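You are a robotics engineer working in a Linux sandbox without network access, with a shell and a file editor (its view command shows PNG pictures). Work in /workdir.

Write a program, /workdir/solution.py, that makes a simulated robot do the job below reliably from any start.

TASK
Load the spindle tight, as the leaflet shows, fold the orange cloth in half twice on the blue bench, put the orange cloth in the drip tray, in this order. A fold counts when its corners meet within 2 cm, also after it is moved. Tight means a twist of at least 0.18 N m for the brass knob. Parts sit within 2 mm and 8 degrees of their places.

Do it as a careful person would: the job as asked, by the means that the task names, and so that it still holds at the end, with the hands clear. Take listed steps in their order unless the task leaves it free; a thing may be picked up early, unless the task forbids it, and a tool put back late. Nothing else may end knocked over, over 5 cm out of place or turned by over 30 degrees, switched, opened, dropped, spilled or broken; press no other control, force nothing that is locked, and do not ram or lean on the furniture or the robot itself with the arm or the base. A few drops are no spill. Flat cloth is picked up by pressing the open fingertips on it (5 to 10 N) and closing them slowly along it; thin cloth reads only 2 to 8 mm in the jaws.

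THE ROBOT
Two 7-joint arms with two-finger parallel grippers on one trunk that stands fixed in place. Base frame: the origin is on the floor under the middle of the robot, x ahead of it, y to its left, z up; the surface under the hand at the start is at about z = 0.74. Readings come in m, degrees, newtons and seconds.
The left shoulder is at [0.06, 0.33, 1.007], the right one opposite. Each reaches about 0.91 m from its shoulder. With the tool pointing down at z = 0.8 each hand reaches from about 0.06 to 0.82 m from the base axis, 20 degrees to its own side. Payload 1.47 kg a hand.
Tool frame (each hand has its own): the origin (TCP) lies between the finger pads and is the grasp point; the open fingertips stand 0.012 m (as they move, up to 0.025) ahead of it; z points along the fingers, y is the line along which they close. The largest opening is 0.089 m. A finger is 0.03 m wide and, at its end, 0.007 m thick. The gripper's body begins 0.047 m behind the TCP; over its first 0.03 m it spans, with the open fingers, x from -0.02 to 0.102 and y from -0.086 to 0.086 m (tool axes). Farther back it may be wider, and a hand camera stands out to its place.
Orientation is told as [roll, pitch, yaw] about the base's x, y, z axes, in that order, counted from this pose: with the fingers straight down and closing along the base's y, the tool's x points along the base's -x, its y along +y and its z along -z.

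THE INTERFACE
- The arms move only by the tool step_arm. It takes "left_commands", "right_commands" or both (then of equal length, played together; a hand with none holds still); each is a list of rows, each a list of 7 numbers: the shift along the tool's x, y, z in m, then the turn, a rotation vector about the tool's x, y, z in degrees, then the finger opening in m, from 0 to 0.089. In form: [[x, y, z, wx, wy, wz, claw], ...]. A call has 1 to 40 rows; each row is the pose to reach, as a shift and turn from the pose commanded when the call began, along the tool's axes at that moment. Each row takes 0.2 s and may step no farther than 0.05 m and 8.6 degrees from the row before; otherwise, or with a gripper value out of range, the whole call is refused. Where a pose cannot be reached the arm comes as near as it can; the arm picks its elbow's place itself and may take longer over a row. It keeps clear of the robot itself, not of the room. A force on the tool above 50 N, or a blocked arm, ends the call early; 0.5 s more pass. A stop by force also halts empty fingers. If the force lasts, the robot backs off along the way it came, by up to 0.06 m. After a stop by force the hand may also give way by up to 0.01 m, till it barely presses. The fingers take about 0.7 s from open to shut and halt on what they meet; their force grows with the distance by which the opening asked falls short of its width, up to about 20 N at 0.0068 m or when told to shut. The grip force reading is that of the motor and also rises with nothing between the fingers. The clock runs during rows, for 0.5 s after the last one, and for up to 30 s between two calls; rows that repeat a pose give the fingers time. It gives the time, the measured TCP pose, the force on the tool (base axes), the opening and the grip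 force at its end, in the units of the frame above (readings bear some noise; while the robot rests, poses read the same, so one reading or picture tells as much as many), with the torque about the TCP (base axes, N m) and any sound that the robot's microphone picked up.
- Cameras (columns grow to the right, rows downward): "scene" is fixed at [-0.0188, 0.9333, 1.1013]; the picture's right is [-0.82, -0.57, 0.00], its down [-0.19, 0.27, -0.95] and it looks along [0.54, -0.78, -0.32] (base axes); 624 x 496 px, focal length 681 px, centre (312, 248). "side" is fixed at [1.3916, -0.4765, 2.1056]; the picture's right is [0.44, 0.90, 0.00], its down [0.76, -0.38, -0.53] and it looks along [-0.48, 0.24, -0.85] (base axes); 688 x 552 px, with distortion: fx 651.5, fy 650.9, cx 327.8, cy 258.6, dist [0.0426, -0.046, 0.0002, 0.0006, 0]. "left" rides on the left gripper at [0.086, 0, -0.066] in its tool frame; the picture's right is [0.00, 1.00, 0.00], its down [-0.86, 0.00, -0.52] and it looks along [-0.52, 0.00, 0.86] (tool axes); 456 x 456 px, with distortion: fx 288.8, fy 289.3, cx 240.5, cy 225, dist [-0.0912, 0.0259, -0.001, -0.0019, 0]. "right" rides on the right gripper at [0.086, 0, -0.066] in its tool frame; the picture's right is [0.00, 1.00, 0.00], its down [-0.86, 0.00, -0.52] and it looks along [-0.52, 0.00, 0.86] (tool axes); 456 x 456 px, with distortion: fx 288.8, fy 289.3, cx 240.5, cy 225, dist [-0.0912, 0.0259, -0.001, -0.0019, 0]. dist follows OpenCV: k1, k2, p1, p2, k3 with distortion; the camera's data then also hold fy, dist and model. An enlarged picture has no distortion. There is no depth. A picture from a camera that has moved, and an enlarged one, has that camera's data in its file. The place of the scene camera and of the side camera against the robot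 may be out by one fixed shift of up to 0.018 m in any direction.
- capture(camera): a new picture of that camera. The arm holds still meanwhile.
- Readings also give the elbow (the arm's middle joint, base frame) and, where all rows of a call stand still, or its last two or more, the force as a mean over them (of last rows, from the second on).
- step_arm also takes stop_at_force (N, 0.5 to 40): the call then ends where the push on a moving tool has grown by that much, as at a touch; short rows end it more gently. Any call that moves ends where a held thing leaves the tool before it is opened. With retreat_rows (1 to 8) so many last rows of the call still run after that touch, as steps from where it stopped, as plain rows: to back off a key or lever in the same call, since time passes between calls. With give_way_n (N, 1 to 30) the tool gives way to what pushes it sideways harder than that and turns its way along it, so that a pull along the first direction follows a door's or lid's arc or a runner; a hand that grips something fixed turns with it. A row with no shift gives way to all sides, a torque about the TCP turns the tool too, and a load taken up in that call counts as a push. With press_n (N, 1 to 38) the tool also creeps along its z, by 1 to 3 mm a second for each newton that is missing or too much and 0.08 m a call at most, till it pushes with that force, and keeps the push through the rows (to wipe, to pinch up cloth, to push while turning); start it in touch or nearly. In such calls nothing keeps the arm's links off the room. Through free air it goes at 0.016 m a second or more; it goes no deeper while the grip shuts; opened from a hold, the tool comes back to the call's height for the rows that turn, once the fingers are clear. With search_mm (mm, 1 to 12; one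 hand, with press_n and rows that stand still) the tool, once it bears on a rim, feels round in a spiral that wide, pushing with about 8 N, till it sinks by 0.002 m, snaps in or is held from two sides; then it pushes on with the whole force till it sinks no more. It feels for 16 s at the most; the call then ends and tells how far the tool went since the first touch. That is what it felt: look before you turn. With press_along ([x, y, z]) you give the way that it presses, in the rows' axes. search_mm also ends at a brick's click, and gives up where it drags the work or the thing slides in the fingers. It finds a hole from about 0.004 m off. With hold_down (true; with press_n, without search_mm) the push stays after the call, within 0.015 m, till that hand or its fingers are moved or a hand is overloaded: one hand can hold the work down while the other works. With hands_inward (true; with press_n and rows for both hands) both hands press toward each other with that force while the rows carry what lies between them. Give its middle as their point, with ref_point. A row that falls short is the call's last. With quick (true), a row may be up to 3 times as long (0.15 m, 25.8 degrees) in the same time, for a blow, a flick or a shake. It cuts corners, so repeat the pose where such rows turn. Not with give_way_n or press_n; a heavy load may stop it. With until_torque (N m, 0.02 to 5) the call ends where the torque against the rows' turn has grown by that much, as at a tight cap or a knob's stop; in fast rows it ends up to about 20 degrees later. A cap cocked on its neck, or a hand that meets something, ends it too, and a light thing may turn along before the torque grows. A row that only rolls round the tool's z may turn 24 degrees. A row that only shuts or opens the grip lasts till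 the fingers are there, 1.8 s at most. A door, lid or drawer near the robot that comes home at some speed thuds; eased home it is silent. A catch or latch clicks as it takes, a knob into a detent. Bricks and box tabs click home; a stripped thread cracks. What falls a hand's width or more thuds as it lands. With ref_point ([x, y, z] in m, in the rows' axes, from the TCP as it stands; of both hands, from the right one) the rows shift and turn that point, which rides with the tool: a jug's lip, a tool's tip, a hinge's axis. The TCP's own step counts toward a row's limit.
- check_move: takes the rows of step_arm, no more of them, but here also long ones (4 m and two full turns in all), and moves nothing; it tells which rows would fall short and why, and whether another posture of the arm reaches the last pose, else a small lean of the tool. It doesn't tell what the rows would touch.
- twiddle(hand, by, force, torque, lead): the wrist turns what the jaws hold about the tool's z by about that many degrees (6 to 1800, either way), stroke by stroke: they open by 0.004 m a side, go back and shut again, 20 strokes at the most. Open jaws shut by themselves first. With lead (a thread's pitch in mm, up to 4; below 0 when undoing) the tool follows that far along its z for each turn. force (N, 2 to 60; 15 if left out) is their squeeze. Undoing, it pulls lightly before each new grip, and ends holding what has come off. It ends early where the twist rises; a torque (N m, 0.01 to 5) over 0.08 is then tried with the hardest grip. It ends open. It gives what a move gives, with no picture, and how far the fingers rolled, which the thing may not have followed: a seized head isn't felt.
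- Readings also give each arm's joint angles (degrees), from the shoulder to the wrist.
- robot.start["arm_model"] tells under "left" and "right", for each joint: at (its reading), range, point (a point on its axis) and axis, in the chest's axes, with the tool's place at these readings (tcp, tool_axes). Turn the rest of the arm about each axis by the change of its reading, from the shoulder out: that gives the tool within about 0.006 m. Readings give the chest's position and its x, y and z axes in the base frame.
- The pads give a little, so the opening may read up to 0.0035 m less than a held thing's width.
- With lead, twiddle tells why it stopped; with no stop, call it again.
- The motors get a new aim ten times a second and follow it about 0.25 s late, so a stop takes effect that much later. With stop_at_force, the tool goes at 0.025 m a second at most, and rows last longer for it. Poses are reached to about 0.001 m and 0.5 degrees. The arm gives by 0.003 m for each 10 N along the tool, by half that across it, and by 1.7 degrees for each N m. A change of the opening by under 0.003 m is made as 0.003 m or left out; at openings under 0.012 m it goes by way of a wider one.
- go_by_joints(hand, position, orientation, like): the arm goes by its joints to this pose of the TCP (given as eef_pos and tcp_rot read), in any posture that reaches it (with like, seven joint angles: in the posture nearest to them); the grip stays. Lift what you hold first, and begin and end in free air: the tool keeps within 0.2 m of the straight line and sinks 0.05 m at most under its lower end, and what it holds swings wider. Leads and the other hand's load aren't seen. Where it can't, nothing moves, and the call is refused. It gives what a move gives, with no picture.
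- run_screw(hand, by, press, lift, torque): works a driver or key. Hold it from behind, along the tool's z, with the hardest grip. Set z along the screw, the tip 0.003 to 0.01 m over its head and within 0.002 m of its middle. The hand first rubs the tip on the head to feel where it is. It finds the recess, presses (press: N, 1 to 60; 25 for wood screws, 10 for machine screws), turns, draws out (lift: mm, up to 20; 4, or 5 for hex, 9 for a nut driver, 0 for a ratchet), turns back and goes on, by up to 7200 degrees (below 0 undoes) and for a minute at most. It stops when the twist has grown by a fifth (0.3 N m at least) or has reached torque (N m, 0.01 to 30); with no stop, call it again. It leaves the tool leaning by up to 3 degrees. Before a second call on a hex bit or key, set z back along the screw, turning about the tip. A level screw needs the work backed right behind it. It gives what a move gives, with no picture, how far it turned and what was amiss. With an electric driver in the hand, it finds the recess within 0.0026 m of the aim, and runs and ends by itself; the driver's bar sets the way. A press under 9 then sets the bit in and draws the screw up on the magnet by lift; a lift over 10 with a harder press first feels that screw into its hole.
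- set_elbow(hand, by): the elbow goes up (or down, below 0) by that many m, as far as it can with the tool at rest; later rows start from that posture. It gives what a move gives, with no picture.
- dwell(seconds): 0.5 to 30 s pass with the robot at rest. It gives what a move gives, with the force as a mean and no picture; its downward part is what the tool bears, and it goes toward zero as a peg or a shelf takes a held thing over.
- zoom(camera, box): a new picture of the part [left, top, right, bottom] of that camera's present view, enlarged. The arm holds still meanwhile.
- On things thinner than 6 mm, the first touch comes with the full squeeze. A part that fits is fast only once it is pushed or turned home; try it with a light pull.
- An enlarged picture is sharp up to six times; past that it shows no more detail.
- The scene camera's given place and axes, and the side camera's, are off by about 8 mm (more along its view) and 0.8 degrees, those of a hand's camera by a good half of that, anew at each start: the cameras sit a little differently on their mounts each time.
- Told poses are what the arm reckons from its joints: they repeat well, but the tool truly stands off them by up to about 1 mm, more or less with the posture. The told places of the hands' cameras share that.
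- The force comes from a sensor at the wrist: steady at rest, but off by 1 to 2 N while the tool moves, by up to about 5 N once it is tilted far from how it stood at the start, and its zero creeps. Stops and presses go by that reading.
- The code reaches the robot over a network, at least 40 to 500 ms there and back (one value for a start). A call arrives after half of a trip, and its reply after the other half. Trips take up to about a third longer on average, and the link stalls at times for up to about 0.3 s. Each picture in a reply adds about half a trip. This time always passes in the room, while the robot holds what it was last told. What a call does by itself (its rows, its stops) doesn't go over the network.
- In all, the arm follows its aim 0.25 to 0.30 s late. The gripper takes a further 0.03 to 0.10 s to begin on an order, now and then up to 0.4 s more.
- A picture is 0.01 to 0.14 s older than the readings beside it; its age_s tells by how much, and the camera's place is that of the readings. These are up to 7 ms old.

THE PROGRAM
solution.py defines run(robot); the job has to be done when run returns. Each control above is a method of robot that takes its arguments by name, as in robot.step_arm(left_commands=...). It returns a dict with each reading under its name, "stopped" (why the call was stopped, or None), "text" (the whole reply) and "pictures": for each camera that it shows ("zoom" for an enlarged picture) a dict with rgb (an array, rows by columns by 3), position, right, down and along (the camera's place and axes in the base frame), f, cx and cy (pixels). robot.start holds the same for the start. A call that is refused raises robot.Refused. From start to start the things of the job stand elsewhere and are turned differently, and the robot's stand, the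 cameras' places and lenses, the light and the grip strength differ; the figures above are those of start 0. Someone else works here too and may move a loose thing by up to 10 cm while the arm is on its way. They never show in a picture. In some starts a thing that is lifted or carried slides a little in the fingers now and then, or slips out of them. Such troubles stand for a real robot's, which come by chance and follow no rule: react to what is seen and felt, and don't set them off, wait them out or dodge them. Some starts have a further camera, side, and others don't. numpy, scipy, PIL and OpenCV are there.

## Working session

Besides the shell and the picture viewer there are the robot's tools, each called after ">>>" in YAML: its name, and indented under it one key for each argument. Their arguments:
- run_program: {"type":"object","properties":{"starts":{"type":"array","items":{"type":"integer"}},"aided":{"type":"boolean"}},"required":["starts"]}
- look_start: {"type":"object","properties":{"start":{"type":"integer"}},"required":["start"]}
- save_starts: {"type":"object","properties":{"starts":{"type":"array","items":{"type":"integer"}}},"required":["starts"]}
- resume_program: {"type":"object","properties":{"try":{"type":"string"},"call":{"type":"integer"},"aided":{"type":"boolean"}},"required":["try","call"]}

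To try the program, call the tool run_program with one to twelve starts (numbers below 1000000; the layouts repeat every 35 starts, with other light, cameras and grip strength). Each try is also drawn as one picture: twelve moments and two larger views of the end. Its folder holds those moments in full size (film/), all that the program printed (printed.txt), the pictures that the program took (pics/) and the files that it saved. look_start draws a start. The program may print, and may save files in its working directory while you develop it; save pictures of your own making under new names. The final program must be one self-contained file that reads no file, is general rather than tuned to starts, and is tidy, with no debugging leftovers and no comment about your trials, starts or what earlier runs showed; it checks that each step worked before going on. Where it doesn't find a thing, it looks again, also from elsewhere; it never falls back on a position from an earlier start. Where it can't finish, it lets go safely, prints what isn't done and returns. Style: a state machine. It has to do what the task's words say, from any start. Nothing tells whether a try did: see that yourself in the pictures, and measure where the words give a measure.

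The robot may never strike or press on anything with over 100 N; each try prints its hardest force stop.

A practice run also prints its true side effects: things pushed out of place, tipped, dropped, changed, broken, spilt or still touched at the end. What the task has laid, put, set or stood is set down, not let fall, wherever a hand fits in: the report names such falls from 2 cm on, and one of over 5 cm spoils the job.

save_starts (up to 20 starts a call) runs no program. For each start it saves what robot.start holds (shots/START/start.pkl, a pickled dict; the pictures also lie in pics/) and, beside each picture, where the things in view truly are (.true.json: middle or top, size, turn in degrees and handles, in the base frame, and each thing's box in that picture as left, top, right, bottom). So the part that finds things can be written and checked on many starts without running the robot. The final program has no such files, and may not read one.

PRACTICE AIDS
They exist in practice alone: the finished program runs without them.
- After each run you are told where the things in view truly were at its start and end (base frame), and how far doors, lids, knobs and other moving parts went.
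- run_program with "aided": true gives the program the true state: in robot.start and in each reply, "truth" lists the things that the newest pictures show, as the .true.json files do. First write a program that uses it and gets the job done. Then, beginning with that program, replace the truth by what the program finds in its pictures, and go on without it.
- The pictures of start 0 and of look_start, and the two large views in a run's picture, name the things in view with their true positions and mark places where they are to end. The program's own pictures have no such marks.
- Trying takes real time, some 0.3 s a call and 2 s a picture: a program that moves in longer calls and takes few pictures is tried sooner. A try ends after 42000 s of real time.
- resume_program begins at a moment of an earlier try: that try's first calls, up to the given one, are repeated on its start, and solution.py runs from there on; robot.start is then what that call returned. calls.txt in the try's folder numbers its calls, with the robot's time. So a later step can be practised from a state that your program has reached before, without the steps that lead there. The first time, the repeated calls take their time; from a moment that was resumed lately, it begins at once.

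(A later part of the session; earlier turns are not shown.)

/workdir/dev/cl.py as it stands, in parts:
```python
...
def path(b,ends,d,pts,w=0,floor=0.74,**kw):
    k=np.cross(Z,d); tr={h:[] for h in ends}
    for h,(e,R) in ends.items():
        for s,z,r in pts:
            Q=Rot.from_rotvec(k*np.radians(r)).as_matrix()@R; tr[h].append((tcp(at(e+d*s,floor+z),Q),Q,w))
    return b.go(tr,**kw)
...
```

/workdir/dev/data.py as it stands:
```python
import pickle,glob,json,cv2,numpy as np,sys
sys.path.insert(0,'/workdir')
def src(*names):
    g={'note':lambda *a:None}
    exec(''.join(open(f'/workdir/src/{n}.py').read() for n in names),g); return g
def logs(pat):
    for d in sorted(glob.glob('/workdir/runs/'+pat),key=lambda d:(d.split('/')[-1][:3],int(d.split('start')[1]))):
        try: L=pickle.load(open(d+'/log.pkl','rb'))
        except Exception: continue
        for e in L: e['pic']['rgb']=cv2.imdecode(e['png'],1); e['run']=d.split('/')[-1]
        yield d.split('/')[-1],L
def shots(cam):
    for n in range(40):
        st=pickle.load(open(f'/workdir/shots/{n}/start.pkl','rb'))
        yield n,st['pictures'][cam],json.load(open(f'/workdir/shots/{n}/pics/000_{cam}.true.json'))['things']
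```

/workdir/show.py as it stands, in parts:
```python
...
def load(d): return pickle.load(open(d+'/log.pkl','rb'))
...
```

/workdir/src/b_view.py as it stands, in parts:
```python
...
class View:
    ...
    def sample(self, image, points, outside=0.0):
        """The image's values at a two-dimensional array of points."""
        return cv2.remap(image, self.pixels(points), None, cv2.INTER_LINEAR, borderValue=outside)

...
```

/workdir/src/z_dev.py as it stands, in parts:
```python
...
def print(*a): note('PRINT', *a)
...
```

```bash
cd /workdir && cat src/d_job.py
```

```text
# ---------------------------------------------------------------------------------------------
# The job
# ---------------------------------------------------------------------------------------------

# Where the left hand looks from: the point under its gaze, its lean and its turn from the shoulder.
OUTLOOKS = (((0.56, 0.25), -31, 180), ((0.36, 0.25), -12, 180), ((0.62, 0.02), -31, 180),
            ((0.52, 0.44), -22, 180), ((0.36, 0.34), -31, 100), ((0.36, -0.02), -12, 180),
            ((0.36, 0.18), -31, 260), ((0.56, -0.22), -31, 180))
# The ways to pinch two layers at their loose edges, in turn: how far in, how hard, what openings count.
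EDGE_PINCHES = ((0.016, 13, (0.0038, 0.008)), (0.026, 15, (0.0035, 0.008)),
                (0.015, 18, (0.0036, 0.008)), (0.022, 15, (0.003, 0.013)))
PART_SETBACKS, CLOTH_SETBACKS = 24, 10      # the most in a row, with no progress between them
CARRYING_STEP = 0.022               # per row
GAP = 0.016                         # how much wider than a part the fingers open round it
YAWS = np.arange(0.0, 360.0, 10.0)
RAISING_LEAN = -58.0                # tips a fallen part up far enough for it to settle on its foot
HOLDING_LEAN = -64.0                # keeps the hand on the spindle's foot under the other hand
LOW_REACH = 0.46                    # a hand that leans so far gets no nearer to its shoulder


class Job:
    """A state machine: each state does one step, checks it and returns the next state."""

    def __init__(self, robot):
        self.arms = Arms(robot)
        self.eyes = Eyes(self.arms)
        self.calibrated = False
        self.views, self.loose, self.spindle, self.leaflet = [], [], None, None
        self.held, self.loaded, self.tight = None, 0, False
        self.cloth = Cloth(np.array([0.48, -0.07, BENCH]), 0.0, CLOTH_SIDE, CLOTH_SIDE)
        self.folds, self.stowed, self.setbacks = 0, False, 0

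    def run(self):
        state, best = self.wake, (0, False, 0)
        while state:
            try:
                state = state()
            except (Trouble, ValueError) as trouble:
                print(f'{state.__name__}: {trouble}')
                state = self.recover
            progress = (self.loaded, self.tight, self.folds)
            if progress > best:
                self.setbacks, best = 0, progress
            if state == self.recover:
                self.setbacks += 1
                if self.setbacks > (CLOTH_SETBACKS if self.tight else PART_SETBACKS):
                    state = self.give_up

    def next_step(self):
        if not self.calibrated:
            return self.calibrate
        if self.held:
            return self.put_down
        if self.loaded < len(STACK):
            return self.feel_stack if STACK[self.loaded] in self.missing() else self.fetch
        return self.hold_base

    def recover(self):
        self.free_hands()
        if self.held and self.views:
            return self.put_down
        return self.inspect_cloth if self.tight else self.survey

    def give_up(self):
        """Lifts the hands clear, stands a held part on the bench and tells what is left to do."""
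        for step in (self.free_hands, self.survey, self.put_down):
            try:
                step()
            except (Trouble, ValueError) as trouble:
                print(f'letting go: {trouble}')
            if not self.held:
                break
        missing = [(self.tight, 'the spindle is not loaded tight'),
                   (self.folds == 2, 'the cloth is not folded twice'),
                   (self.stowed, 'the cloth is not in the drip tray')]
        print('Not done: ' + '; '.join(text for done, text in missing if not done) + '.')

    # ----- moving about -----

    @property
    def stack_top(self):
        return BENCH + DISC.height + sum(kind.height for kind in STACK[:self.loaded])

    @property
    def headroom(self):
        """The height at which the fingertips travel; a part is carried no higher than it has to be."""
        return TRAVEL - 0.012 if self.held else TRAVEL + 0.012 * (self.loaded == len(STACK))

    def stack_distance(self, points):
        posts, top = [(0.005, SHAFT_TIP)], BENCH
        for kind in (DISC, *STACK[:self.loaded]):
            top += kind.height
            posts.append((kind.radius, top))
        apart = np.hypot(*(points - self.spindle.place)[:, :2].T)
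        return min(np.maximum(apart - radius, points[:, 2] - top).min() for radius, top in posts)

    def clearance(self, pose, but=None):
        """The least distance between the hand and the things round it."""
        points = pose.outline()
        posts = [(thing.place, thing.kind.radius + 0.004 * (not thing.stands), BENCH + thing.height)
                 for thing in self.loose if thing is not but]
        posts += [(shoulder, 0.07, 1.1) for shoulder in self.arms.shoulder.values()]
        gaps = [np.maximum(np.hypot(*(points - place)[:, :2].T) - radius, points[:, 2] - top).min()
                for place, radius, top in posts]
        if self.spindle and self.spindle is not but:
            gaps.append(self.stack_distance(points))
        return min(gaps + ([self.leaflet.distance(points)] if self.leaflet else []))

    def within_reach(self, hand, pose):
        return self.arms.reaches(hand, pose) and self.arms.reaches(hand, self.above(pose))

    def has_room(self, pose, but=None, margin=0.004):
        return self.within_reach(LEFT, pose) and self.clearance(pose, but) > margin

    def choose(self, poses, but=None, room=0.02):
        """The left hand's pose with the most room; after a setback, one from another side if it can."""
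        def merit(pose):
            return (min(self.clearance(pose, but), room) - 2e-4 * abs(pose.lean)
                    - 1e-5 * abs(pose.yaw - liked) - 0.03 * np.linalg.norm(pose.point - aim.point))

        aim = self.arms.aim[LEFT]
        liked = self.arms.wound(LEFT, aim._replace(yaw=aim.yaw + 100 * self.setbacks)).yaw
        best = max((self.arms.wound(LEFT, pose) for pose in poses if self.within_reach(LEFT, pose)),
                   key=merit, default=None)
        if best is None or self.clearance(best, but) < 0:
            raise Trouble('there is no room for the hand')
        return best

    @staticmethod
    def above(pose, height=TRAVEL):
        tips = pose.point + pose.axes[:, 2] * finger_reach(pose.width)
        return pose.moved(UP * max(0.0, height - tips[2]))

    def travel(self, hand, goal):
        """Lifts the hand clear of everything and takes it over its goal."""
        arms = self.arms
        arms.take_reading(hand)
        start, end = (self.above(pose, self.headroom) for pose in (arms.aim[hand], arms.wound(hand, goal)))
        way = [arms.drawn_in(hand, start.toward(end, share)).opened(end.width)
               for share in (0.2, 0.4, 0.6, 0.8)]
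        arms.go(hand, start, *way, end, step=CARRYING_STEP if self.held and hand == LEFT else 0.04)

    def carry_low(self, goal):
        """Takes the left hand over its goal by the lowest way that is clear."""
        def room(way):
            start, end = way
            return min(0.012, *(self.clearance(start.toward(end, share)) for share in np.linspace(0, 1, 16)))

        ways = [(self.above(self.arms.aim[LEFT], height), self.above(goal, height))
                for height in np.linspace(BENCH + 0.05, TRAVEL + 0.012, 9)]
        self.arms.go(LEFT, *max(ways, key=room), step=CARRYING_STEP)

    def park(self, hand):
        return Pose(self.arms.shoulder[hand] + [0.26, 0.12 * SIDE[hand], 0.05], 180.0, 0.0,
                    self.arms.aim[hand].width)

    def come_in_low(self, pose):
        """Swings the right hand into the posture that holds it nearly level, above and short of a pose."""
        room = np.linalg.norm((pose.point - self.arms.shoulder[RIGHT])[:2]) - LOW_REACH
        self.arms.swing(RIGHT, pose.moved(UP * 0.2 + direction(pose.yaw) * np.clip(room, 0.0, 0.15)), wrist=-55)

    def leave_low(self):
        """Takes the load off the nearly level right hand, draws it back and swings it upright."""
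        arms = self.arms
        for _ in range(6):
            arms.move(RIGHT, arms.aim[RIGHT].moved(UP * 0.007), step=0.004, hold=2)
            if arms.lift_force(RIGHT) < 2.5:
                break
        arms.take_reading(RIGHT)
        pose, back = arms.aim[RIGHT], direction(arms.aim[RIGHT].yaw)
        arms.go(RIGHT, pose.moved(UP * 0.008), pose.moved(UP * 0.015 + back * 0.05), step=0.012)
        room = np.linalg.norm((pose.point - arms.shoulder[RIGHT])[:2]) - LOW_REACH
        arms.go(RIGHT, pose.moved(UP * 0.2 + back * np.clip(room, 0.0, 0.08)))
        arms.swing(RIGHT, self.park(RIGHT))

    def free_hands(self):
        """Lifts both hands into free air. A part stays in the fingers, anything else is let go."""
        arms = self.arms
        if self.held and not self.grips(self.held.width):
            self.held = None
        for hand in (LEFT, RIGHT):
            arms.take_reading(hand)
            if not (hand == LEFT and self.held):
                arms.grip(hand, min(arms.width(hand) + 0.016, 0.089))
            if hand == RIGHT and arms.aim[hand].lean < -45:
                self.leave_low()
            else:
                arms.move(hand, self.above(arms.aim[hand], TRAVEL + 0.012), step=0.02)
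        arms.call('set_elbow', hand=LEFT, by=0.3)
        self.travel(RIGHT, self.park(RIGHT))

    # ----- finding things -----

    def wake(self):
        for hand in (RIGHT, LEFT):
            self.arms.swing(hand, self.park(hand))
        return self.survey

    def overlook(self, hand, point, lean=-CAMERA_TILT, turn=180):
        """A picture of the surroundings of a point, from high above it."""
        yaw = self.arms.azimuth(hand, point) + turn
        sight = np.array([-np.sin(np.radians(CAMERA_TILT)), 0.0, np.cos(np.radians(CAMERA_TILT))])
        pose = Pose.placing(CAMERA_PLACE + 0.43 * sight, at(point, BENCH), yaw, lean,
                            self.arms.aim[hand].width if self.held else 0.089)
        for back in sorted(np.arange(-0.1, 0.3, 0.02), key=abs):
            if self.arms.reaches(hand, pose.moved(direction(yaw) * back)):
                self.travel(hand, pose.moved(direction(yaw) * back))
                return self.eyes.look(hand)
        raise Trouble('that place is out of sight')

    def missing(self):
        """The kinds of the parts that should lie loose on the bench and have not been seen."""
        kinds = list(STACK[self.loaded + bool(self.held):])
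        for thing in self.loose:
            if thing.kind in kinds:
                kinds.remove(thing.kind)
        return kinds

    def is_new(self, view, spot, spindle_seen):
        """Whether a spot is open to the eye and not taken by a known thing."""
        sight = view.sight_line(spot + UP * 0.01)
        return not (cdist(sight[:85], self.arms.aim[LEFT].outline()).min() < 0.009
                    or self.leaflet and self.leaflet.distance(sight) < 0.002
                    or spindle_seen and self.stack_distance(sight) < 0.002
                    or any(np.linalg.norm(thing.place - spot) < thing.kind.radius + 0.008
                           for thing in self.loose))

    def survey(self):
        """Looks the bench over, from further places for as long as something is missing."""
        self.views, self.loose, spindle_seen = [], [], False
        for point, lean, turn in OUTLOOKS:
            view = self.overlook(LEFT, point, lean, turn)
            self.views.append(view)
            if len(self.views) == 1 or not self.leaflet:
                self.leaflet = find_leaflet(view, np.array([0.68, 0.23, BENCH])) or self.leaflet
            spots = find_spots(view, at(point, BENCH), 0.36)
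            if self.spindle and not spindle_seen:
                spots.insert(0, self.spindle.place)
            for spot in spots:
                if self.is_new(view, spot, spindle_seen) and (self.missing() or not spindle_seen):
                    close_up = self.eyes.close_up(LEFT, spot + UP * 0.01, 0.055)
                    thing = identify(close_up, spot)
                    if thing and thing.kind is DISC:
                        self.spindle, spindle_seen = thing, True
                        self.loose = [part for part in self.loose if self.stack_distance(
                            view.sight_line(part.centre)) > 0]
                    elif thing and thing.kind in self.missing():
                        thing.way_from_cloth = way_from_cloth(close_up, thing)
                        self.loose.append(thing)
            if spindle_seen and self.leaflet and not self.missing():
                return self.next_step()
        if not (spindle_seen and self.leaflet):
            raise Trouble('the spindle or its leaflet is nowhere to be seen')
        return self.next_step()

    def spot(self, thing, reach=0.012):
        """Looks closely at a thing and brings its place up to date."""
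        view = self.eyes.close_up(LEFT, thing.centre, thing.kind.radius + reach + 0.015)
        found = (find_lying(view, [thing.kind], thing.place, reach, thing.axis) if thing.lies
                 else find_standing(view, thing.kind, thing.place, reach))
        if not found or found.stands != thing.stands:
            self.views = []
            raise Trouble(f'the {thing.kind.name} is not where it was')
        thing.place, thing.axis = found.place, found.axis
        return view

    def calibrate(self):
        """Finds how the left camera sits by taking it round a stator, high up and low down."""
        def poses(thing, height, stations):
            azimuth = self.arms.azimuth(LEFT, thing.place)
            round_it = [Pose.tips(at(thing.place, height) + direction(azimuth + 90) * aside,
                                  azimuth + turn, 0.0, 0.03) for turn, aside in stations]
            return [pose for pose in round_it if self.within_reach(LEFT, pose)
                    and min(self.clearance(pose), self.clearance(self.above(pose))) > 0.02]

        def rounds(thing):
            return (poses(thing, TRAVEL, ((70, 0.0), (180, -0.06), (180, 0.06), (290, 0.0))),
                    poses(thing, BENCH + 0.055, ((290, 0.0), (180, 0.0), (70, 0.0))))

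        stators = [thing for thing in self.loose if thing.kind in STATORS and thing.stands]
        stator = max(stators, default=None, key=lambda thing: sum(map(len, rounds(thing))) - abs(
            np.linalg.norm(thing.place - self.arms.shoulder[LEFT]) - 0.52))
        if not stator or len(rounds(stator)[0]) < 3:
            raise Trouble('no stator stands free enough to set the camera by')
        sightings = []
        for which in (0, 1):
            for pose in rounds(stator)[which]:
                self.travel(LEFT, pose)
                self.arms.go(LEFT, self.arms.wound(LEFT, pose), hold=2)
                sightings.append((self.spot(stator, 0.025), stator.place + UP * stator.height))
            stator.place = self.eyes.calibrate(LEFT, sightings)
        self.calibrated = True
< truncated lines 295-498 >
... self.choose(self.grasps(part), but=self.spindle)
        self.travel(LEFT, grasp)
        self.spot(self.spindle)
        if self.seize(part, grasp.moved(at(self.spindle.place - part.place, 0.0))):
            return self.release if kind is not KNOB else self.lift_off
        self.free_hands()
        return self.fetch

    def hold_base(self):
        """The right hand's fingertips press on the foot of the spindle, either side of the stack."""
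        arms = self.arms
        azimuth = arms.azimuth(RIGHT, self.spindle.place)
        self.travel(LEFT, self.choose([Pose.tips(at(self.spindle.place, TRAVEL), azimuth + turn, 0.0,
                                                 arms.aim[LEFT].width) for turn in (150, 180, 210)]))
        self.spot(self.spindle)
        ahead = direction(azimuth)
        hold = Pose.placing([-0.015, 0.0, finger_reach(0.054)],
                            at(self.spindle.place, BENCH + DISC.height) - ahead * 0.016,
                            azimuth + 180, HOLDING_LEAN, 0.054)
        self.come_in_low(hold)
        arms.settle(RIGHT, hold.moved(UP * 0.008 - ahead * 0.07))
        self.spot(self.spindle, 0.003)
        if arms.move(RIGHT, hold.moved(UP * 0.008), stop_at_force=4):
            raise Trouble('the right hand met the stack')
        if not arms.touch_down(RIGHT, hold):
            raise Trouble('the right hand missed the foot of the spindle')
        arms.move(RIGHT, arms.aim[RIGHT], hold=8, press_n=20, hold_down=True,
                  press_along=(hold.axes.T @ -UP).tolist())
        if arms.lift_force(RIGHT) < 12:
            raise Trouble('the right hand does not hold the spindle down')
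        return self.start_knob if self.held else self.screw_down

    def resists_pull(self, free):
        """Whether the knob stays on the shaft under a light pull."""
        arms, start, height = self.arms, self.arms.aim[LEFT], self.foot()[2]
        for rise in np.arange(0.003, 0.012, 0.002):
            arms.move(LEFT, start.moved(UP * rise), hold=2)
            self.check_hold()
            if self.foot()[2] > height + 0.003:
                return False
            if arms.lift_force(LEFT) < free - 3.5:
                arms.move(LEFT, start.moved(UP * 0.001))
                return True
        return False

    def start_knob(self):
        arms = self.arms
        for attempt in range(3):
            self.line_up(arms.azimuth(RIGHT, self.spindle.place) + 180)
            wound_up = arms.azimuth(LEFT, self.spindle.place) + 340
            for height in (0.015, 0.005):
                arms.settle(LEFT, self.carrying(self.spindle.place, SHAFT_TIP + height, wound_up))
            free = arms.lift_force(LEFT)
            if not self.lower_to(SHAFT_TIP - 0.01):
                raise Trouble('the knob missed the shaft')
            if attempt:
                self.feel_for_hole()
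            for _ in range(2):
                arms.move(LEFT, arms.aim[LEFT]._replace(yaw=arms.aim[LEFT].yaw - 150), press_n=4)
                self.check_hold()
            if self.resists_pull(free):
                self.spindle.place = at(self.foot(), BENCH)
                self.held, self.loaded = None, len(STACK)
                arms.grip(LEFT, 0.04)
                return self.screw_down
        raise Trouble('the knob does not take the thread')

    def twiddle(self, angle, torque, force):
        """Turns the knob in; tells whether the twist rose to `torque`."""
        arms, place = self.arms, self.spindle.place
        arms.go(LEFT, Pose.placing([0.0, 0.0, finger_reach(2 * KNOB.radius)], at(place, SHAFT_TIP + 0.006),
                                   arms.azimuth(LEFT, place) + 280, 0.0, 0.04))
        reply = arms.call('twiddle', hand=LEFT, by=angle, torque=torque, force=force, lead=THREAD_PITCH_MM)
        arms.take_reading(LEFT)
        return 'rose to the torque' in (reply['stopped'] or '')

    def screw_down(self):
        arms = self.arms
        if not (any(self.twiddle(1000, 0.1, 15) for _ in range(4))
                and any(self.twiddle(120, 0.21, 60) for _ in range(2))):
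            raise Trouble('the knob does not come tight')
        self.twiddle(120, 0.3, 60)
        top = Pose.tips(at(self.spindle.place, self.stack_top), arms.aim[LEFT].yaw, 0.0, 0.006)
        arms.go(LEFT, top.opened(0.04).moved(UP * 0.018), top.moved(UP * 0.012), hold=3)
        if not arms.touch_down(LEFT, top):
            raise Trouble('the knob is stuck short of the stack')
        note('knob top', arms.point(LEFT)[2] - top.point[2])
        self.tight = True
        arms.go(LEFT, self.above(arms.aim[LEFT], TRAVEL + 0.03))
        self.leave_low()
        self.spot(self.spindle)
        return self.inspect_cloth

    # ----- folding the cloth -----

    def inspect_cloth(self):
        """Looks at the cloth and tells from its outline how far the folding has got."""
        stages = (((1, 1), self.fold_once), ((0.5, 1), self.fold_again), ((0.5, 0.5), self.stow))
        for lean in (-CAMERA_TILT, -22.0, -12.0):
            near = self.cloth.middle
            view = self.overlook(LEFT, near - 0.05 * direction(self.arms.azimuth(LEFT, near)), lean)
            cloth = find_cloth(view, near, 0.002 * 2 ** self.folds)
            tag(view, 'cloth', cloth=cloth and tuple(cloth))
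            if cloth:
                self.cloth, self.views = cloth, [view]
                for folds, (shares, step) in enumerate(stages):
                    if cloth.measures(*shares) and np.linalg.norm(cloth.middle - near) < 0.08:
                        self.folds = folds
                        return step
        raise Trouble('the cloth does not lie squarely')

    def rub(self, goals, press):
        """Slides the pressed fingers along the cloth. The hands rock a little, for an even pace."""
        paths = {hand: [self.arms.aim[hand].toward(goal, row / 12)._replace(yaw=goal.yaw + 0.4 * (row % 2))
                        for row in range(1, 13)] for hand, goal in goals.items()}
        if self.arms.play(paths, hold=2, press_n=press):
            self.arms.play({hand: [goal] for hand, goal in goals.items()}, hold=2)

    def pinch(self, poses, press, limits, shift=np.zeros(3)):
        """Presses the open fingers on the cloth, shuts them slowly along it and lifts it a little.

        With one pleat of all the layers between its fingers, a hand's opening reads within its `limits`.
        """
        arms = self.arms
        for hand in sorted(poses):
            self.travel(hand, poses[hand])
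        for hand, pose in poses.items():
            arms.settle(hand, pose.moved(UP * 0.03))
            margin = (0.006 if hand == LEFT else 0.015) + 0.003 * self.setbacks
            if cloth_has_moved(self.views[0], self.eyes.look(hand), margin, 0.014 * self.folds):
                raise Trouble('the cloth is not where it was')
        if arms.play({hand: [pose.moved(UP * 0.012)] for hand, pose in poses.items()}, stop_at_force=6):
            raise Trouble('the fingers met something')
        arms.play({hand: [arms.aim[hand]] for hand in poses}, hold=6, press_n=press)
        shut = {hand: arms.aim[hand].moved(shift).opened(0.0) for hand in poses}
        self.rub(shut, press)
        for _ in range(3):
            if not arms.play({hand: [shut[hand].moved(UP * 0.019)] for hand in poses}, step=0.02, hold=2):
                break
        for hand in poses:
            arms.take_reading(hand)
        note('pinch', [arms.width(hand) for hand in poses])
        if not all(least < arms.width(hand) < most for hand, (least, most) in zip(poses, limits)):
            arms.play({hand: [shut[hand].moved(UP * 0.003)] for hand in poses}, step=0.01)
            arms.play({hand: [arms.aim[hand]] for hand in poses}, hold=3, press_n=min(press, 7))
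            arms.play({hand: [arms.aim[hand].moved(-shift).opened(pose.width)] for hand, pose in poses.items()},
                      ramp=8, hold=2, press_n=min(press, 7))
            raise Trouble('the fingers did not catch all the layers of the cloth')

    def drape(self, grips, way, stations, width=0.0, **options):
        """Takes the hands through (distance along `way`, height) stations, counted from `grips`."""
        self.arms.sweep({hand: [pose.moved(way * far + UP * high).opened(width) for far, high in stations]
                         for hand, pose in grips.items()}, **options)

    def fold_once(self):
        """Lifts the cloth by its middle line, so that it hangs double, and lays it down that way."""
        arms, cloth, view, grips = self.arms, self.cloth, self.views[0], {}
        way, crease = -cloth.ahead, np.clip(cloth.middle[0] - 0.41, 0.03, 0.13)
        for hand, side in SIDE.items():
            out = cloth.left * side
            place, length = cloth_across(view, cloth.middle + out * (cloth.width / 2 - 0.014), cloth.yaw)
            if abs(length - CLOTH_SIDE) > 0.015:
                raise Trouble('an edge of the cloth is hidden or rucked')
            beside = [place + out * 0.021 + way * far for far in (-0.03, crease + 0.05)]
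            if is_bare(view, beside, out * 0.01) and self.setbacks % 3 < 2:
                place = place + out * 0.007     # fingers that overhang the edge leave no corner to snag
            grips[hand] = arms.wound(hand, Pose.tips(place + way * 0.0015, cloth.yaw + 90 * side, 0.0, 0.04))
        self.pinch(grips, 7, [(0.0012, 0.009)] * 2)
        grips = {hand: pose.moved(way * crease + cloth.left * SIDE[hand] * 0.003)
                 for hand, pose in grips.items()}
        self.drape(grips, way, [(-crease, 0.153)], step=0.02)
        self.drape(grips, way, [(-0.178, 0.155)], step=0.02, hold=2)
        self.drape(grips, way, [(-0.158, 0.132), (-0.104, 0.117), (-0.044, 0.057), (0.0, 0.005)], step=0.012)
        self.drape(grips, way, [(0.01, 0.005), (0.03, 0.008)], width=0.02, ramp=3)
        arms.sweep({hand: [self.above(arms.aim[hand].opened(0.03))] for hand in grips})
        self.travel(RIGHT, self.park(RIGHT))
        self.cloth = cloth._replace(middle=cloth.middle + way * (crease - 0.05))
        return self.inspect_cloth

    def fold_again(self):
        """The same across the strip. The far hand pinches at the open edge to catch both layers."""
        def feasibility(plan):
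            poses = [(hand, pose.moved(way * far + UP * high)) for hand, pose in plan[0].items()
                     for far, high in ((0.0, 0.0), (plan[1] - 0.14, 0.16), (plan[1] + 0.075, 0.15))]
            return sum(arms.reaches(hand, pose) and self.clearance(pose) > 0.01 for hand, pose in poses)

        arms, cloth, way = self.arms, self.cloth, -self.cloth.left
        edge = cloth.middle + cloth.ahead * cloth.length / 2 + cloth.left * 0.004
        inset, press, limits = EDGE_PINCHES[self.setbacks % len(EDGE_PINCHES)]
        poses = (Pose.tips(edge - cloth.ahead * 0.147, cloth.yaw, 18.0, 0.04),
                 Pose.tips(edge - cloth.ahead * inset, cloth.yaw + 180, 0.0, 0.04))
        roles = [{hand: arms.wound(hand, pose) for hand, pose in zip(hands, poses)}
                 for hands in ((LEFT, RIGHT), (RIGHT, LEFT))]
        grips, shift = max(product(roles, (0.0, 0.03, 0.06)), key=feasibility)
        note('plan', list(grips), shift, feasibility((grips, shift)))
        self.pinch(grips, press, [(0.0026, 0.009), limits])
        self.drape(grips, way, [(0.0, 0.157)], step=0.02)
        grips = {hand: pose.moved(way * shift) for hand, pose in grips.items()}
        self.drape(grips, way, [(-0.14, 0.157)], step=0.02, hold=3)
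        self.drape(grips, way, [(-0.12, 0.132), (-0.066, 0.117), (-0.006, 0.057), (0.035, 0.012)], step=0.012)
        self.drape(grips, way, [(0.035, 0.012)], width=0.022, hold=1)
        self.drape(grips, way, [(0.065, 0.022), (0.065, 0.13)], width=0.022, step=0.015, hold=1)
        self.travel(RIGHT, self.park(RIGHT))
        self.cloth = cloth._replace(middle=cloth.middle + way * (shift - 0.025))
        return self.inspect_cloth

    def see_tray(self):
        near = np.array([0.5, -0.42, BENCH])
        for lean in (-CAMERA_TILT, -22.0, -12.0):
            view = self.overlook(RIGHT, near - [0.04, 0.0, 0.0], lean)
            tray = find_tray(view, near)
            tag(view, 'tray', tray=tray)
            if tray and np.linalg.norm(tray[0] - near) < 0.12:
                return tray
            near = tray[0] if tray else near
        raise Trouble('the drip tray is nowhere to be seen')

    def stow(self):
        """Draws the folded cloth by its crease over the tray's rim."""
        arms, cloth = self.arms, self.cloth
        self.travel(LEFT, self.park(LEFT))
        centre, turn = self.see_tray()
        left, yaw = cloth.left, cloth.yaw + 180
        start = cloth.middle - left * (cloth.width / 2 - 0.027)
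        grip = arms.wound(RIGHT, Pose.tips(start - left * 0.02, yaw, 0.0, 0.04))
        self.pinch({RIGHT: grip}, 4, [(0.0038, 0.009)], left * 0.02)
        way = direction(turn - 90)
        end = centre + way * 0.05
        pull = 0.4 * np.linalg.norm(end - start)
        knots = np.array([start, start - left * pull * 0.5, end - way * pull * 1.3, end])
        path = []
        for t in np.linspace(0, 1, 12):
            point = np.array([(1 - t) ** 3, 3 * (1 - t) ** 2 * t, 3 * (1 - t) * t * t, t ** 3]) @ knots
            path.append(arms.wound(RIGHT, Pose.tips(at(point, BENCH + min(0.048, 0.024 + t * 0.6)),
                                                    yaw + (turn + 180 - yaw) * min(1, 1.5 * t), 0.0, 0.0)))
        arms.go(RIGHT, *path, step=0.015)
        down = Pose.tips(at(end + way * 0.01, BENCH + 0.018), path[-1].yaw, 0.0, 0.0)
        arms.go(RIGHT, down, step=0.01)
        arms.grip(RIGHT, 0.03)
        arms.go(RIGHT, down.opened(0.03).moved(way * 0.02 + UP * 0.02))
        self.cloth = cloth._replace(middle=centre)
        return self.inspect_tray

    def inspect_tray(self):
        near = self.cloth.middle
        view = self.overlook(RIGHT, near - 0.04 * direction(self.arms.azimuth(RIGHT, near)))
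        tray, cloth = find_tray(view, near), find_cloth(view, near, 0.012)
        tag(view, 'cloth', cloth=cloth and tuple(cloth), tray=tray)
        if not (tray and cloth):
            raise Trouble('the cloth is not to be seen in the tray')
        self.cloth = cloth
        corners = np.array([cloth.middle + cloth.ahead * cloth.length * a + cloth.left * cloth.width * b
                            for a, b in product((-0.5, 0.5), repeat=2)])
        sides = np.array([direction(tray[1]), direction(tray[1] + 90)])
        note('in tray', np.abs((corners - tray[0]) @ sides.T).max())
        if np.abs((corners - tray[0]) @ sides.T).max() > TRAY_SIDE / 2:
            raise Trouble('the cloth hangs over the rim of the tray')
        self.stowed = True
        if not cloth.measures(0.5, 0.5, 0.014):
            self.folds = 0
            return self.give_up
        print('The spindle is loaded tight and the folded cloth lies in the drip tray.')
        return None


def run(robot):
    Job(robot).run()
```

```bash
cd /workdir && ls runs/110*1019*; cat > /tmp/v1019.py <<'E'
import sys; sys.path.insert(0,'/workdir/dev')
from data import *
g=src('a_core','b_view','c_vision')
for name,L in logs('110_*1019'):
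    C=[e for e in L if e.get('tag')=='cloth' or 'cloth' in str(e.get('tags','')) or e.get('kind')=='cloth']
    print(len(L),L[0].keys(),len(C))
    print([ {k:(v if k not in('pic','png') else None) for k,v in e.items()} for e in L[-3:]])
E
python3 /tmp/v1019.py; cat src/z_dev.py
```

```text
calls.txt
dbg.txt
film
film.png
log.pkl
pics
printed.txt
solution.py
trace.txt
99 dict_keys(['n', 'cam', 'kind_of', 'box', 'state', 'fix', 'pic', 'png', 'truth', 'read', 'run']) 17
[{'n': 378, 'cam': 'right', 'kind_of': 'capture', 'box': None, 'state': 'stow', 'fix': array([0., 0., 0., 0., 0., 0.]), 'pic': None, 'png': None, 'truth': [{'name': 'dipping spindle', 'centre': [0.347, 0.177, 0.795], 'size': [0.072, 0.07, 0.11], 'yaw': 111.0, 'tilt': 0, 'foot_top_z': [0.74, 0.85]}, {'name': 'white spacer', 'centre': [0.347, 0.178, 0.755], 'size': [0.016, 0.016, 0.014], 'yaw': -141.0, 'tilt': 0, 'foot_top_z': [0.748, 0.762]}, {'name': 'large stator', 'centre': [0.346, 0.178, 0.772], 'size': [0.048, 0.048, 0.02], 'yaw': -17.0, 'tilt': 0, 'foot_top_z': [0.762, 0.782]}, {'name': 'white spacer', 'centre': [0.346, 0.178, 0.789], 'size': [0.016, 0.016, 0.014], 'yaw': -97.0, 'tilt': 0, 'foot_top_z': [0.782, 0.796]}, {'name': 'medium stator', 'centre': [0.346, 0.178, 0.804], 'size': [0.04, 0.04, 0.017], 'yaw': 49.0, 'tilt': 0, 'foot_top_z': [0.796, 0.813]}, {'name': 'white spacer', 'centre': [0.347, 0.178, 0.82], 'size': [0.016, 0.016, 0.014], 'yaw': -30.0, 'tilt': 0, 'foot_top_z': [0.813, 0.827]}, {'name': 'small stator', 'centre': [0.347, 0.178, 0.834], 'size': [0.032, 0.032, 0.015], 'yaw': -151.0, 'tilt': 0, 'foot_top_z': [0.827, 0.842]}, {'name': 'brass knob', 'centre': [0.347, 0.177, 0.853], 'size': [0.026, 0.026, 0.023], 'yaw': 0.0, 'tilt': 0, 'foot_top_z': [0.842, 0.865]}, {'name': 'orange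 cloth', 'centre': [0.408, -0.149, 0.744], 'corners': [[0.327, -0.077, 0.744], [0.336, -0.223, 0.755], [0.482, -0.217, 0.744], [0.474, -0.071, 0.743]], 'top_z': 0.757, 'own_corners': [[0.474, -0.071, 0.743], [0.471, -0.076, 0.742], [0.477, -0.087, 0.741], [0.471, -0.076, 0.745]], 'lies_open': 0.26}, {'name': 'blue bench', 'top': [0.55, -0.15, 0.74], 'size': [1.18, 0.68], 'yaw': -90.0}, {'name': 'drip tray', 'top': [0.43, -0.535, 0.744], 'size': [0.219, 0.219], 'yaw': -71.0}, {'name': 'drip tray', 'centre': [0.43, -0.535, 0.75], 'size': [0.225, 0.225, 0.02], 'yaw': -71.0, 'tilt': 0, 'foot_top_z': [0.74, 0.76]}], 'read': {'left_eef_pos': [0.3196, 0.4499, 1.0574], 'left_tcp_rot': [0.0, 0.1, -179.9], 'left_wrist_force': [-0.2, 0.3, -0.3], 'left_wrist_torque': [-0.04, -0.03, 0.03], 'left_gripper_width': 0.0889, 'left_grip_force': 0.1, 'left_joint angles': [12.3, -43.7, -25.2, 134.7, -17.1, 86.2, -5.3], 'left_elbow': [-0.1001, 0.3879, 1.2519], 'right_eef_pos': [0.4038, -0.5432, 1.0711], 'right_tcp_rot': [-0.2, 22.1, 148.3], 'right_wrist_force': [-0.6, -0.4, 0.6], 'right_wrist_torque': [0.06, -0.06, 0.03], 'right_gripper_width': 0.0889, 'right_grip_force': 0.1, 'right_joint angles': [-40.8, -32.0, 7.2, 136.5, 6.0, 53.4, -4.9], 'right_elbow': [-0.0199, -0.2519, 1.2829], "right joints allow a turn about the tool's z of": [220.0, -220.0]}, 'tag': 'tray', 'tray': (array([ 0.43289176, -0.53605811,  0.74      ]), np.float64(19.5)), 'run': '110_start1019'}, {'n': 382, 'cam': 'right', 'kind_of': 'capture', 'box': None, 'state': 'stow', 'fix': array([0., 0., 0., 0., 0., 0.]), 'pic': None, 'png': None, 'truth': [{'name': 'dipping spindle', 'centre': [0.347, 0.177, 0.795], 'size': [0.072, 0.07, 0.11], 'yaw': 111.0, 'tilt': 0, 'foot_top_z': [0.74, 0.85]}, {'name': 'white spacer', 'centre':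 [0.347, 0.178, 0.755], 'size': [0.016, 0.016, 0.014], 'yaw': -141.0, 'tilt': 0, 'foot_top_z': [0.748, 0.762]}, {'name': 'large stator', 'centre': [0.346, 0.178, 0.772], 'size': [0.048, 0.048, 0.02], 'yaw': -17.0, 'tilt': 0, 'foot_top_z': [0.762, 0.782]}, {'name': 'white spacer', 'centre': [0.346, 0.178, 0.789], 'size': [0.016, 0.016, 0.014], 'yaw': -97.0, 'tilt': 0, 'foot_top_z': [0.782, 0.796]}, {'name': 'medium stator', 'centre': [0.346, 0.178, 0.804], 'size': [0.04, 0.04, 0.017], 'yaw': 49.0, 'tilt': 0, 'foot_top_z': [0.796, 0.813]}, {'name': 'white spacer', 'centre': [0.347, 0.178, 0.82], 'size': [0.016, 0.016, 0.014], 'yaw': -30.0, 'tilt': 0, 'foot_top_z': [0.813, 0.827]}, {'name': 'small stator', 'centre': [0.347, 0.178, 0.834], 'size': [0.032, 0.032, 0.015], 'yaw': -151.0, 'tilt': 0, 'foot_top_z': [0.827, 0.842]}, {'name': 'brass knob', 'centre': [0.347, 0.177, 0.853], 'size': [0.026, 0.026, 0.023], 'yaw': 0.0, 'tilt': 0, 'foot_top_z': [0.842, 0.865]}, {'name': 'orange cloth', 'centre': [0.408, -0.149, 0.744], 'corners': [[0.327, -0.077, 0.744], [0.336, -0.223, 0.755], [0.482, -0.217, 0.744], [0.474, -0.071, 0.743]], 'top_z': 0.757, 'own_corners': [[0.474, -0.071, 0.743], [0.471, -0.076, 0.742], [0.477, -0.087, 0.741], [0.471, -0.076, 0.745]], 'lies_open': 0.26}, {'name': 'blue bench', 'top': [0.55, -0.15, 0.74], 'size': [1.18, 0.68], 'yaw': -90.0}, {'name': 'drip tray', 'top': [0.43, -0.535, 0.744], 'size': [0.219, 0.219], 'yaw': -71.0}, {'name': 'drip tray', 'centre': [0.43, -0.535, 0.75], 'size': [0.225, 0.225, 0.02], 'yaw': -71.0, 'tilt': 0, 'foot_top_z': [0.74, 0.76]}], 'read': {'left_eef_pos': [0.3195, 0.45, 1.0574], 'left_tcp_rot': [0.0, 0.1, -179.9], 'left_wrist_force': [-0.1, 0.4, -0.3], 'left_wrist_torque': [-0.04, 0.0, 0.03], 'left_gripper_width': 0.0889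, 'left_grip_force': 0.0, 'left_joint angles': [12.3, -43.7, -25.2, 134.7, -17.1, 86.3, -5.3], 'left_elbow': [-0.1001, 0.3879, 1.2519], 'right_eef_pos': [0.4021, -0.2166, 0.7941], 'right_tcp_rot': [0.0, 0.0, -176.9], 'right_wrist_force': [-0.2, -0.2, -0.3], 'right_wrist_torque': [0.02, -0.03, -0.01], 'right_gripper_width': 0.0395, 'right_grip_force': 0.0, 'right_joint angles': [-23.1, -1.2, 41.7, 151.3, 1.6, 29.5, 14.0], 'right_elbow': [0.1042, -0.311, 1.301], "right joints allow a turn about the tool's z of": [160.0, -190.0]}, 'run': '110_start1019'}, {'n': 392, 'cam': 'right', 'kind_of': 'capture', 'box': None, 'state': 'inspect_tray', 'fix': array([0., 0., 0., 0., 0., 0.]), 'pic': None, 'png': None, 'truth': [{'name': 'dipping spindle', 'centre': [0.347, 0.177, 0.795], 'size': [0.072, 0.07, 0.11], 'yaw': 111.0, 'tilt': 0, 'foot_top_z': [0.74, 0.85]}, {'name': 'white spacer', 'centre': [0.347, 0.178, 0.755], 'size': [0.016, 0.016, 0.014], 'yaw': -141.0, 'tilt': 0, 'foot_top_z': [0.748, 0.762]}, {'name': 'large stator', 'centre': [0.346, 0.178, 0.772], 'size': [0.048, 0.048, 0.02], 'yaw': -17.0, 'tilt': 0, 'foot_top_z': [0.762, 0.782]}, {'name': 'white spacer', 'centre': [0.346, 0.178, 0.789], 'size': [0.016, 0.016, 0.014], 'yaw': -97.0, 'tilt': 0, 'foot_top_z': [0.782, 0.796]}, {'name': 'medium stator', 'centre': [0.346, 0.178, 0.804], 'size': [0.04, 0.04, 0.017], 'yaw': 49.0, 'tilt': 0, 'foot_top_z': [0.796, 0.813]}, {'name': 'white spacer', 'centre': [0.347, 0.178, 0.82], 'size': [0.016, 0.016, 0.014], 'yaw': -30.0, 'tilt': 0, 'foot_top_z': [0.813, 0.827]}, {'name': 'small stator', 'centre': [0.347, 0.178, 0.834], 'size': [0.032, 0.032, 0.015], 'yaw': -151.0, 'tilt': 0, 'foot_top_z': [0.827, 0.842]}, {'name': 'brass knob', 'centre': [0.347, 0.177, 0.853], 'size': [0.026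, 0.026, 0.023], 'yaw': 0.0, 'tilt': 0, 'foot_top_z': [0.842, 0.865]}, {'name': 'orange cloth', 'centre': [0.443, -0.535, 0.747], 'corners': [[0.346, -0.49, 0.747], [0.396, -0.629, 0.755], [0.534, -0.58, 0.756], [0.486, -0.444, 0.748]], 'top_z': 0.76, 'own_corners': [[0.486, -0.444, 0.748], [0.486, -0.445, 0.746], [0.493, -0.453, 0.745], [0.484, -0.448, 0.75]], 'lies_open': 0.26}, {'name': 'blue bench', 'top': [0.55, -0.15, 0.74], 'size': [1.18, 0.68], 'yaw': -90.0}, {'name': 'drip tray', 'top': [0.43, -0.535, 0.744], 'size': [0.219, 0.219], 'yaw': -71.0}, {'name': 'drip tray', 'centre': [0.43, -0.535, 0.75], 'size': [0.225, 0.225, 0.02], 'yaw': -71.0, 'tilt': 0, 'foot_top_z': [0.74, 0.76]}], 'read': {'left_eef_pos': [0.3196, 0.4499, 1.0574], 'left_tcp_rot': [0.0, 0.1, -179.9], 'left_wrist_force': [-0.3, 0.6, -0.5], 'left_wrist_torque': [-0.07, -0.03, 0.02], 'left_gripper_width': 0.0889, 'left_grip_force': 0.0, 'left_joint angles': [12.3, -43.7, -25.2, 134.6, -17.1, 86.2, -5.3], 'left_elbow': [-0.0989, 0.388, 1.252], 'right_eef_pos': [0.3635, -0.4972, 1.0687], 'right_tcp_rot': [0.2, 31.3, 151.2], 'right_wrist_force': [-1.2, -0.2, 0.9], 'right_wrist_torque': [0.04, -0.09, 0.06], 'right_gripper_width': 0.0886, 'right_grip_force': 0.0, 'right_joint angles': [-48.9, -53.8, 15.3, 152.1, 20.8, 50.5, -16.5], 'right_elbow': [-0.0649, -0.165, 1.2211], "right joints allow a turn about the tool's z of": [230.0, -220.0]}, 'tag': 'cloth', 'cloth': (array([ 0.44399543, -0.53699104,  0.74      ]), 17.650115966796875, np.float64(0.15062683106136043), np.float64(0.15075677006823912)), 'tray': (array([ 0.43289176, -0.53605811,  0.74      ]), np.float64(19.5)), 'run': '110_start1019'}]


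import pickle, traceback, builtins
np.set_printoptions(precision=4, suppress=True, linewidth=200)
LOG = open('dbg.txt', 'w'); TRACE = open('trace.txt', 'w'); PICS = []; STATE = {}
NAMES = {'dipping spindle': DISC, 'white spacer': SPACER, 'large stator': LARGE, 'medium stator': MEDIUM, 'small stator': SMALL, 'brass knob': KNOB}
def note(*a): builtins.print(*[round(float(x), 4) if isinstance(x, (float, np.floating)) else x for x in a], file=LOG, flush=True)
def print(*a): note('PRINT', *a)
def mm(x): return np.round(np.asarray(x, float) * 1000, 1).tolist()
def tag(view, name, **k):
    view.picture['log'].update(tag=name, **k); T = view.picture.get('truth') or []
    if name == 'cloth' and k['cloth']:
        c = Cloth(*k['cloth']); s = f'cloth {np.round(c.middle[:2], 3)} yaw {c.yaw:.0f} size {mm([c.length, c.width])}'
        for t in T:
            if t['name'] == 'orange cloth':
                C = (np.array(t['own_corners']) - c.middle) @ np.array([c.ahead, c.left]).T; D = np.linalg.norm(np.array(t['own_corners'])[:, None] - np.array(t['own_corners']), axis=2)
                s += f' own {np.round(C * 1000).astype(int).tolist()} near {np.sort(D, 1)[:, 1].max() * 1000:.0f} far {D.max() * 1000:.0f}'
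        note(s)
    if k.get('tray'):
        for t in T:
            if t['name'] == 'drip tray' and 'centre' in t: note('tray', np.round(k['tray'][0][:2], 3), k['tray'][1], 'err', mm((k['tray'][0] - t['centre'])[:2]), round((k['tray'][1] - t['yaw'] + 45) % 90 - 45))
class Spy:
    def __init__(s, robot): s.r = robot; s.start = robot.start; s.Refused = robot.Refused; s.n = 0; s.last = robot.start
    def __getattr__(s, name):
        def call(**k):
            try: r = getattr(s.r, name)(**k)
            except s.Refused as e: note('REFUSED', name, str(e)[:300]); raise
            s.n += 1
            if 'left_eef_pos' in r:
                s.last = r
                for h in ('left', 'right'):
                    if h + '_commands' in k or k.get('hand') == h: builtins.print(s.n, r['time_s'], name, h[0], len(k.get(h + '_commands', [])), {a: b for a, b in k.items() if a in ('press_n', 'stop_at_force', 'search_mm')} or '', r[h + '_eef_pos'], r[h + '_tcp_rot'], r[h + '_wrist_force'], r[h + '_gripper_width'], r[h + '_grip_force'], [round(x) for x in r[h + '_joint angles']], (r['stopped'] or '')[:40], file=TRACE, flush=True)
            if r.get('stopped') and 'as much as was asked' not in r['stopped'] and name != 'twiddle': note('  !', s.n, r['stopped'][:120])
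            if name == 'twiddle': note('  twiddle', k['by'], k['torque'], r.get('fingers rolled'), (r['stopped'] or '')[-28:], round(r['left_joint angles'][6]))
            for x in r['text'].split('\n'):
                if x.startswith('sound') or 'heard' in x or 'microphone' in x: note('  sound', s.n, x[:100])
            if 'search_mm' in k: note('  search', s.n, [x for x in r['text'].split('\n') if not x.startswith(('left_', 'right_', 'time_s', 'chest')) and 'joints allow' not in x])
            if name in ('capture', 'zoom'):
                p = r['pictures'][k['camera'] if name == 'capture' else 'zoom']; p['truth'] = r.get('truth')
                e = dict(n=s.n, cam=k['camera'], kind_of=name, box=k.get('box'), state=STATE.get('state'), fix=STATE['job'].eyes.fix[k['camera']].copy() if k['camera'] in (LEFT, RIGHT) else None, pic={a: b for a, b in p.items() if a not in ('rgb', 'truth')}, png=cv2.imencode('.png', p['rgb'])[1], truth=r.get('truth'),
                         read={a: b for a, b in s.last.items() if a.startswith(('left', 'right'))}); PICS.append(e); p['log'] = e
            return r
        return call
def nearest(T, kind, place): return min((t for t in T or [] if NAMES.get(t['name']) is kind), key=lambda t: np.linalg.norm((t['centre'] - place)[:2]), default=None)
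def traced(f):
    def g(self):
        STATE['state'] = f.__name__; note(f'[{self.arms.robot.n}]', f.__name__, self.arms.reply['time_s']); r = f(self)
        if f.__name__ == 'calibrate': x = self.eyes.fix[LEFT]; note('fix', mm(x[:3]), np.round(np.degrees(x[3:]), 2))
        if f.__name__ == 'survey':
            T = [t for v in self.views for t in v.picture['truth'] or []]; E = [(th, nearest(T, th.kind, th.place)) for th in self.loose + [self.spindle]]
            note('seen', len(self.views), 'views', len(self.loose), 'missing', [k.name for k in self.missing()], 'maxerr', max([round(1000 * np.linalg.norm((th.place - t['centre'])[:2])) for th, t in E if t] + [0]), [(th.kind.name, np.round(th.place[:2], 3), np.round(th.axis, 2), t and t['tilt']) for th, t in E if not th.stands or t and 10 < t['tilt'] < 170] or '')
        return r
    g.__name__ = f.__name__; return g
for _n in ('wake recover give_up survey calibrate fetch put_down feel_stack thread hold_base start_knob screw_down inspect_cloth fold_once fold_again stow inspect_tray spread').split():
    if hasattr(Job, _n): setattr(Job, _n, traced(getattr(Job, _n)))
_spot, _identify, _slide = Job.spot, identify, Job.slide_down_shaft
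def spot(self, thing, reach=0.012):
    guess = thing.place.copy(); n = len(PICS)
    try: return _spot(self, thing, reach)
    finally:
        e = PICS[-1]; e.update(tag='locate', kind=thing.kind.name, guess=guess, found=thing.place.copy(), axis=thing.axis); t = nearest(e['truth'], thing.kind, guess)
        if t and self.calibrated:
            err = (thing.place - t['centre'])[:2]; STATE.setdefault('errs', []).append(np.linalg.norm(err))
            if np.linalg.norm(err) > 0.002: note('  spot err', e['n'], thing.kind.name, mm(err))
        if self.held and e['truth']:
            t = min((t for t in e['truth'] if NAMES.get(t['name']) is self.held.kind and t['centre'][2] > 0.85), key=lambda t: np.linalg.norm(t['centre'] - self.foot()), default=None)
            if t:
                err = np.array(t['centre']) - UP * self.held.kind.height / 2 - self.foot()
                if np.linalg.norm(err) > 0.0025 or t['tilt'] > 2: note('  held err', mm(err), t['tilt'])
Job.spot = spot
def identify(view, guess):
    r = _identify(view, guess); view.picture['log'].update(tag='identify', guess=guess, kind=r and r.kind.name); return r
def slide(self):
    _slide(self); STATE.setdefault('seats', []).append(self.foot()[2] - self.stack_top)
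Job.slide_down_shaft = slide
def run(robot):
    spy = Spy(robot); job = STATE['job'] = Job(spy)
    try: (START(job) if 'START' in globals() else job.run())
    except Exception:
        note('\n'.join(x for x in traceback.format_exc().split('\n') if x.strip(' ~^'))[-400:])
    note('seats', mm(STATE.get('seats', [])), 'spot errs', mm(np.percentile(STATE.get('errs', [0]), [50, 100])), 'time', job.arms.reply['time_s'], 'pics', len(PICS))
    pickle.dump(PICS, open('log.pkl', 'wb'))
```

```bash
cd /workdir && cat > /tmp/v1019.py <<'E'
import sys; sys.path.insert(0,'/workdir/dev')
from data import *
g=src('a_core','b_view','c_vision')
st=pickle.load(open('/workdir/shots/1019/start.pkl','rb'))
V=g['View']; b,gr,_=g['BENCH_TINTS']-V(st['pictures']['left'],np.zeros(6)).bench_tints
gain=np.exp(np.array([0,gr,b])-min(0,gr,b)); print(gain)
for name,L in logs('110_*1019'):
    C=[e for e in L if e.get('tag')=='cloth' and e['cam']=='left']
    rows=[]
    for i in (1,2,7):
        e=C[i]; v=V(dict(e['pic'],rgb=np.minimum(e['pic']['rgb']*gain,255)),e['fix'])
        t=[t for t in e['truth'] if t['name']=='orange cloth'][0]
        P=g['grid'](np.array(t['centre']),0.09,0.003)
        T=[v.sample(np.ascontiguousarray(x),P) for x in v.tints]
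        print(i,v.bench_tints,[np.percentile(x,[1,10,50,90,99]).round(2) for x in T], v.sample(e['pic']['rgb'],P).reshape(-1,3).mean(0))
        rows.append(np.hstack([e['pic']['rgb'][...,::-1],cv2.cvtColor((v.cloth*255).astype(np.uint8),cv2.COLOR_GRAY2BGR)]))
    cv2.imwrite('/tmp/v1019.png',np.vstack(rows))
E
python3 /tmp/v1019.py
```

```text
[1.06020352 1.02989856 1.        ]
1 [0.32080865 0.1869843  5.4132204 ] [array([-1.44, -1.4 , -1.27, -1.22, -1.19]), array([-0.69, -0.65, -0.53, -0.47, -0.44]), array([-0.38, -0.35, -0.27, -0.24, -0.22])] [254.35769954 171.226552    91.95431336]
2 [0.34078455 0.19212627 5.395568  ] [array([-1.43, -1.34, -1.25, -1.2 , -1.18]), array([-0.67, -0.58, -0.49, -0.44, -0.42]), array([-0.35, -0.28, -0.23, -0.19, -0.18])] [254.32088148 180.28755711  97.02848697]
7 [0.33427906 0.1932509  5.403014  ] [array([-1.4 , -1.31, -1.22, -1.18, -1.15]), array([-0.65, -0.56, -0.47, -0.42, -0.4 ]), array([-0.34, -0.28, -0.22, -0.19, -0.17])] [254.32786885 184.39424886  99.37033056]
```

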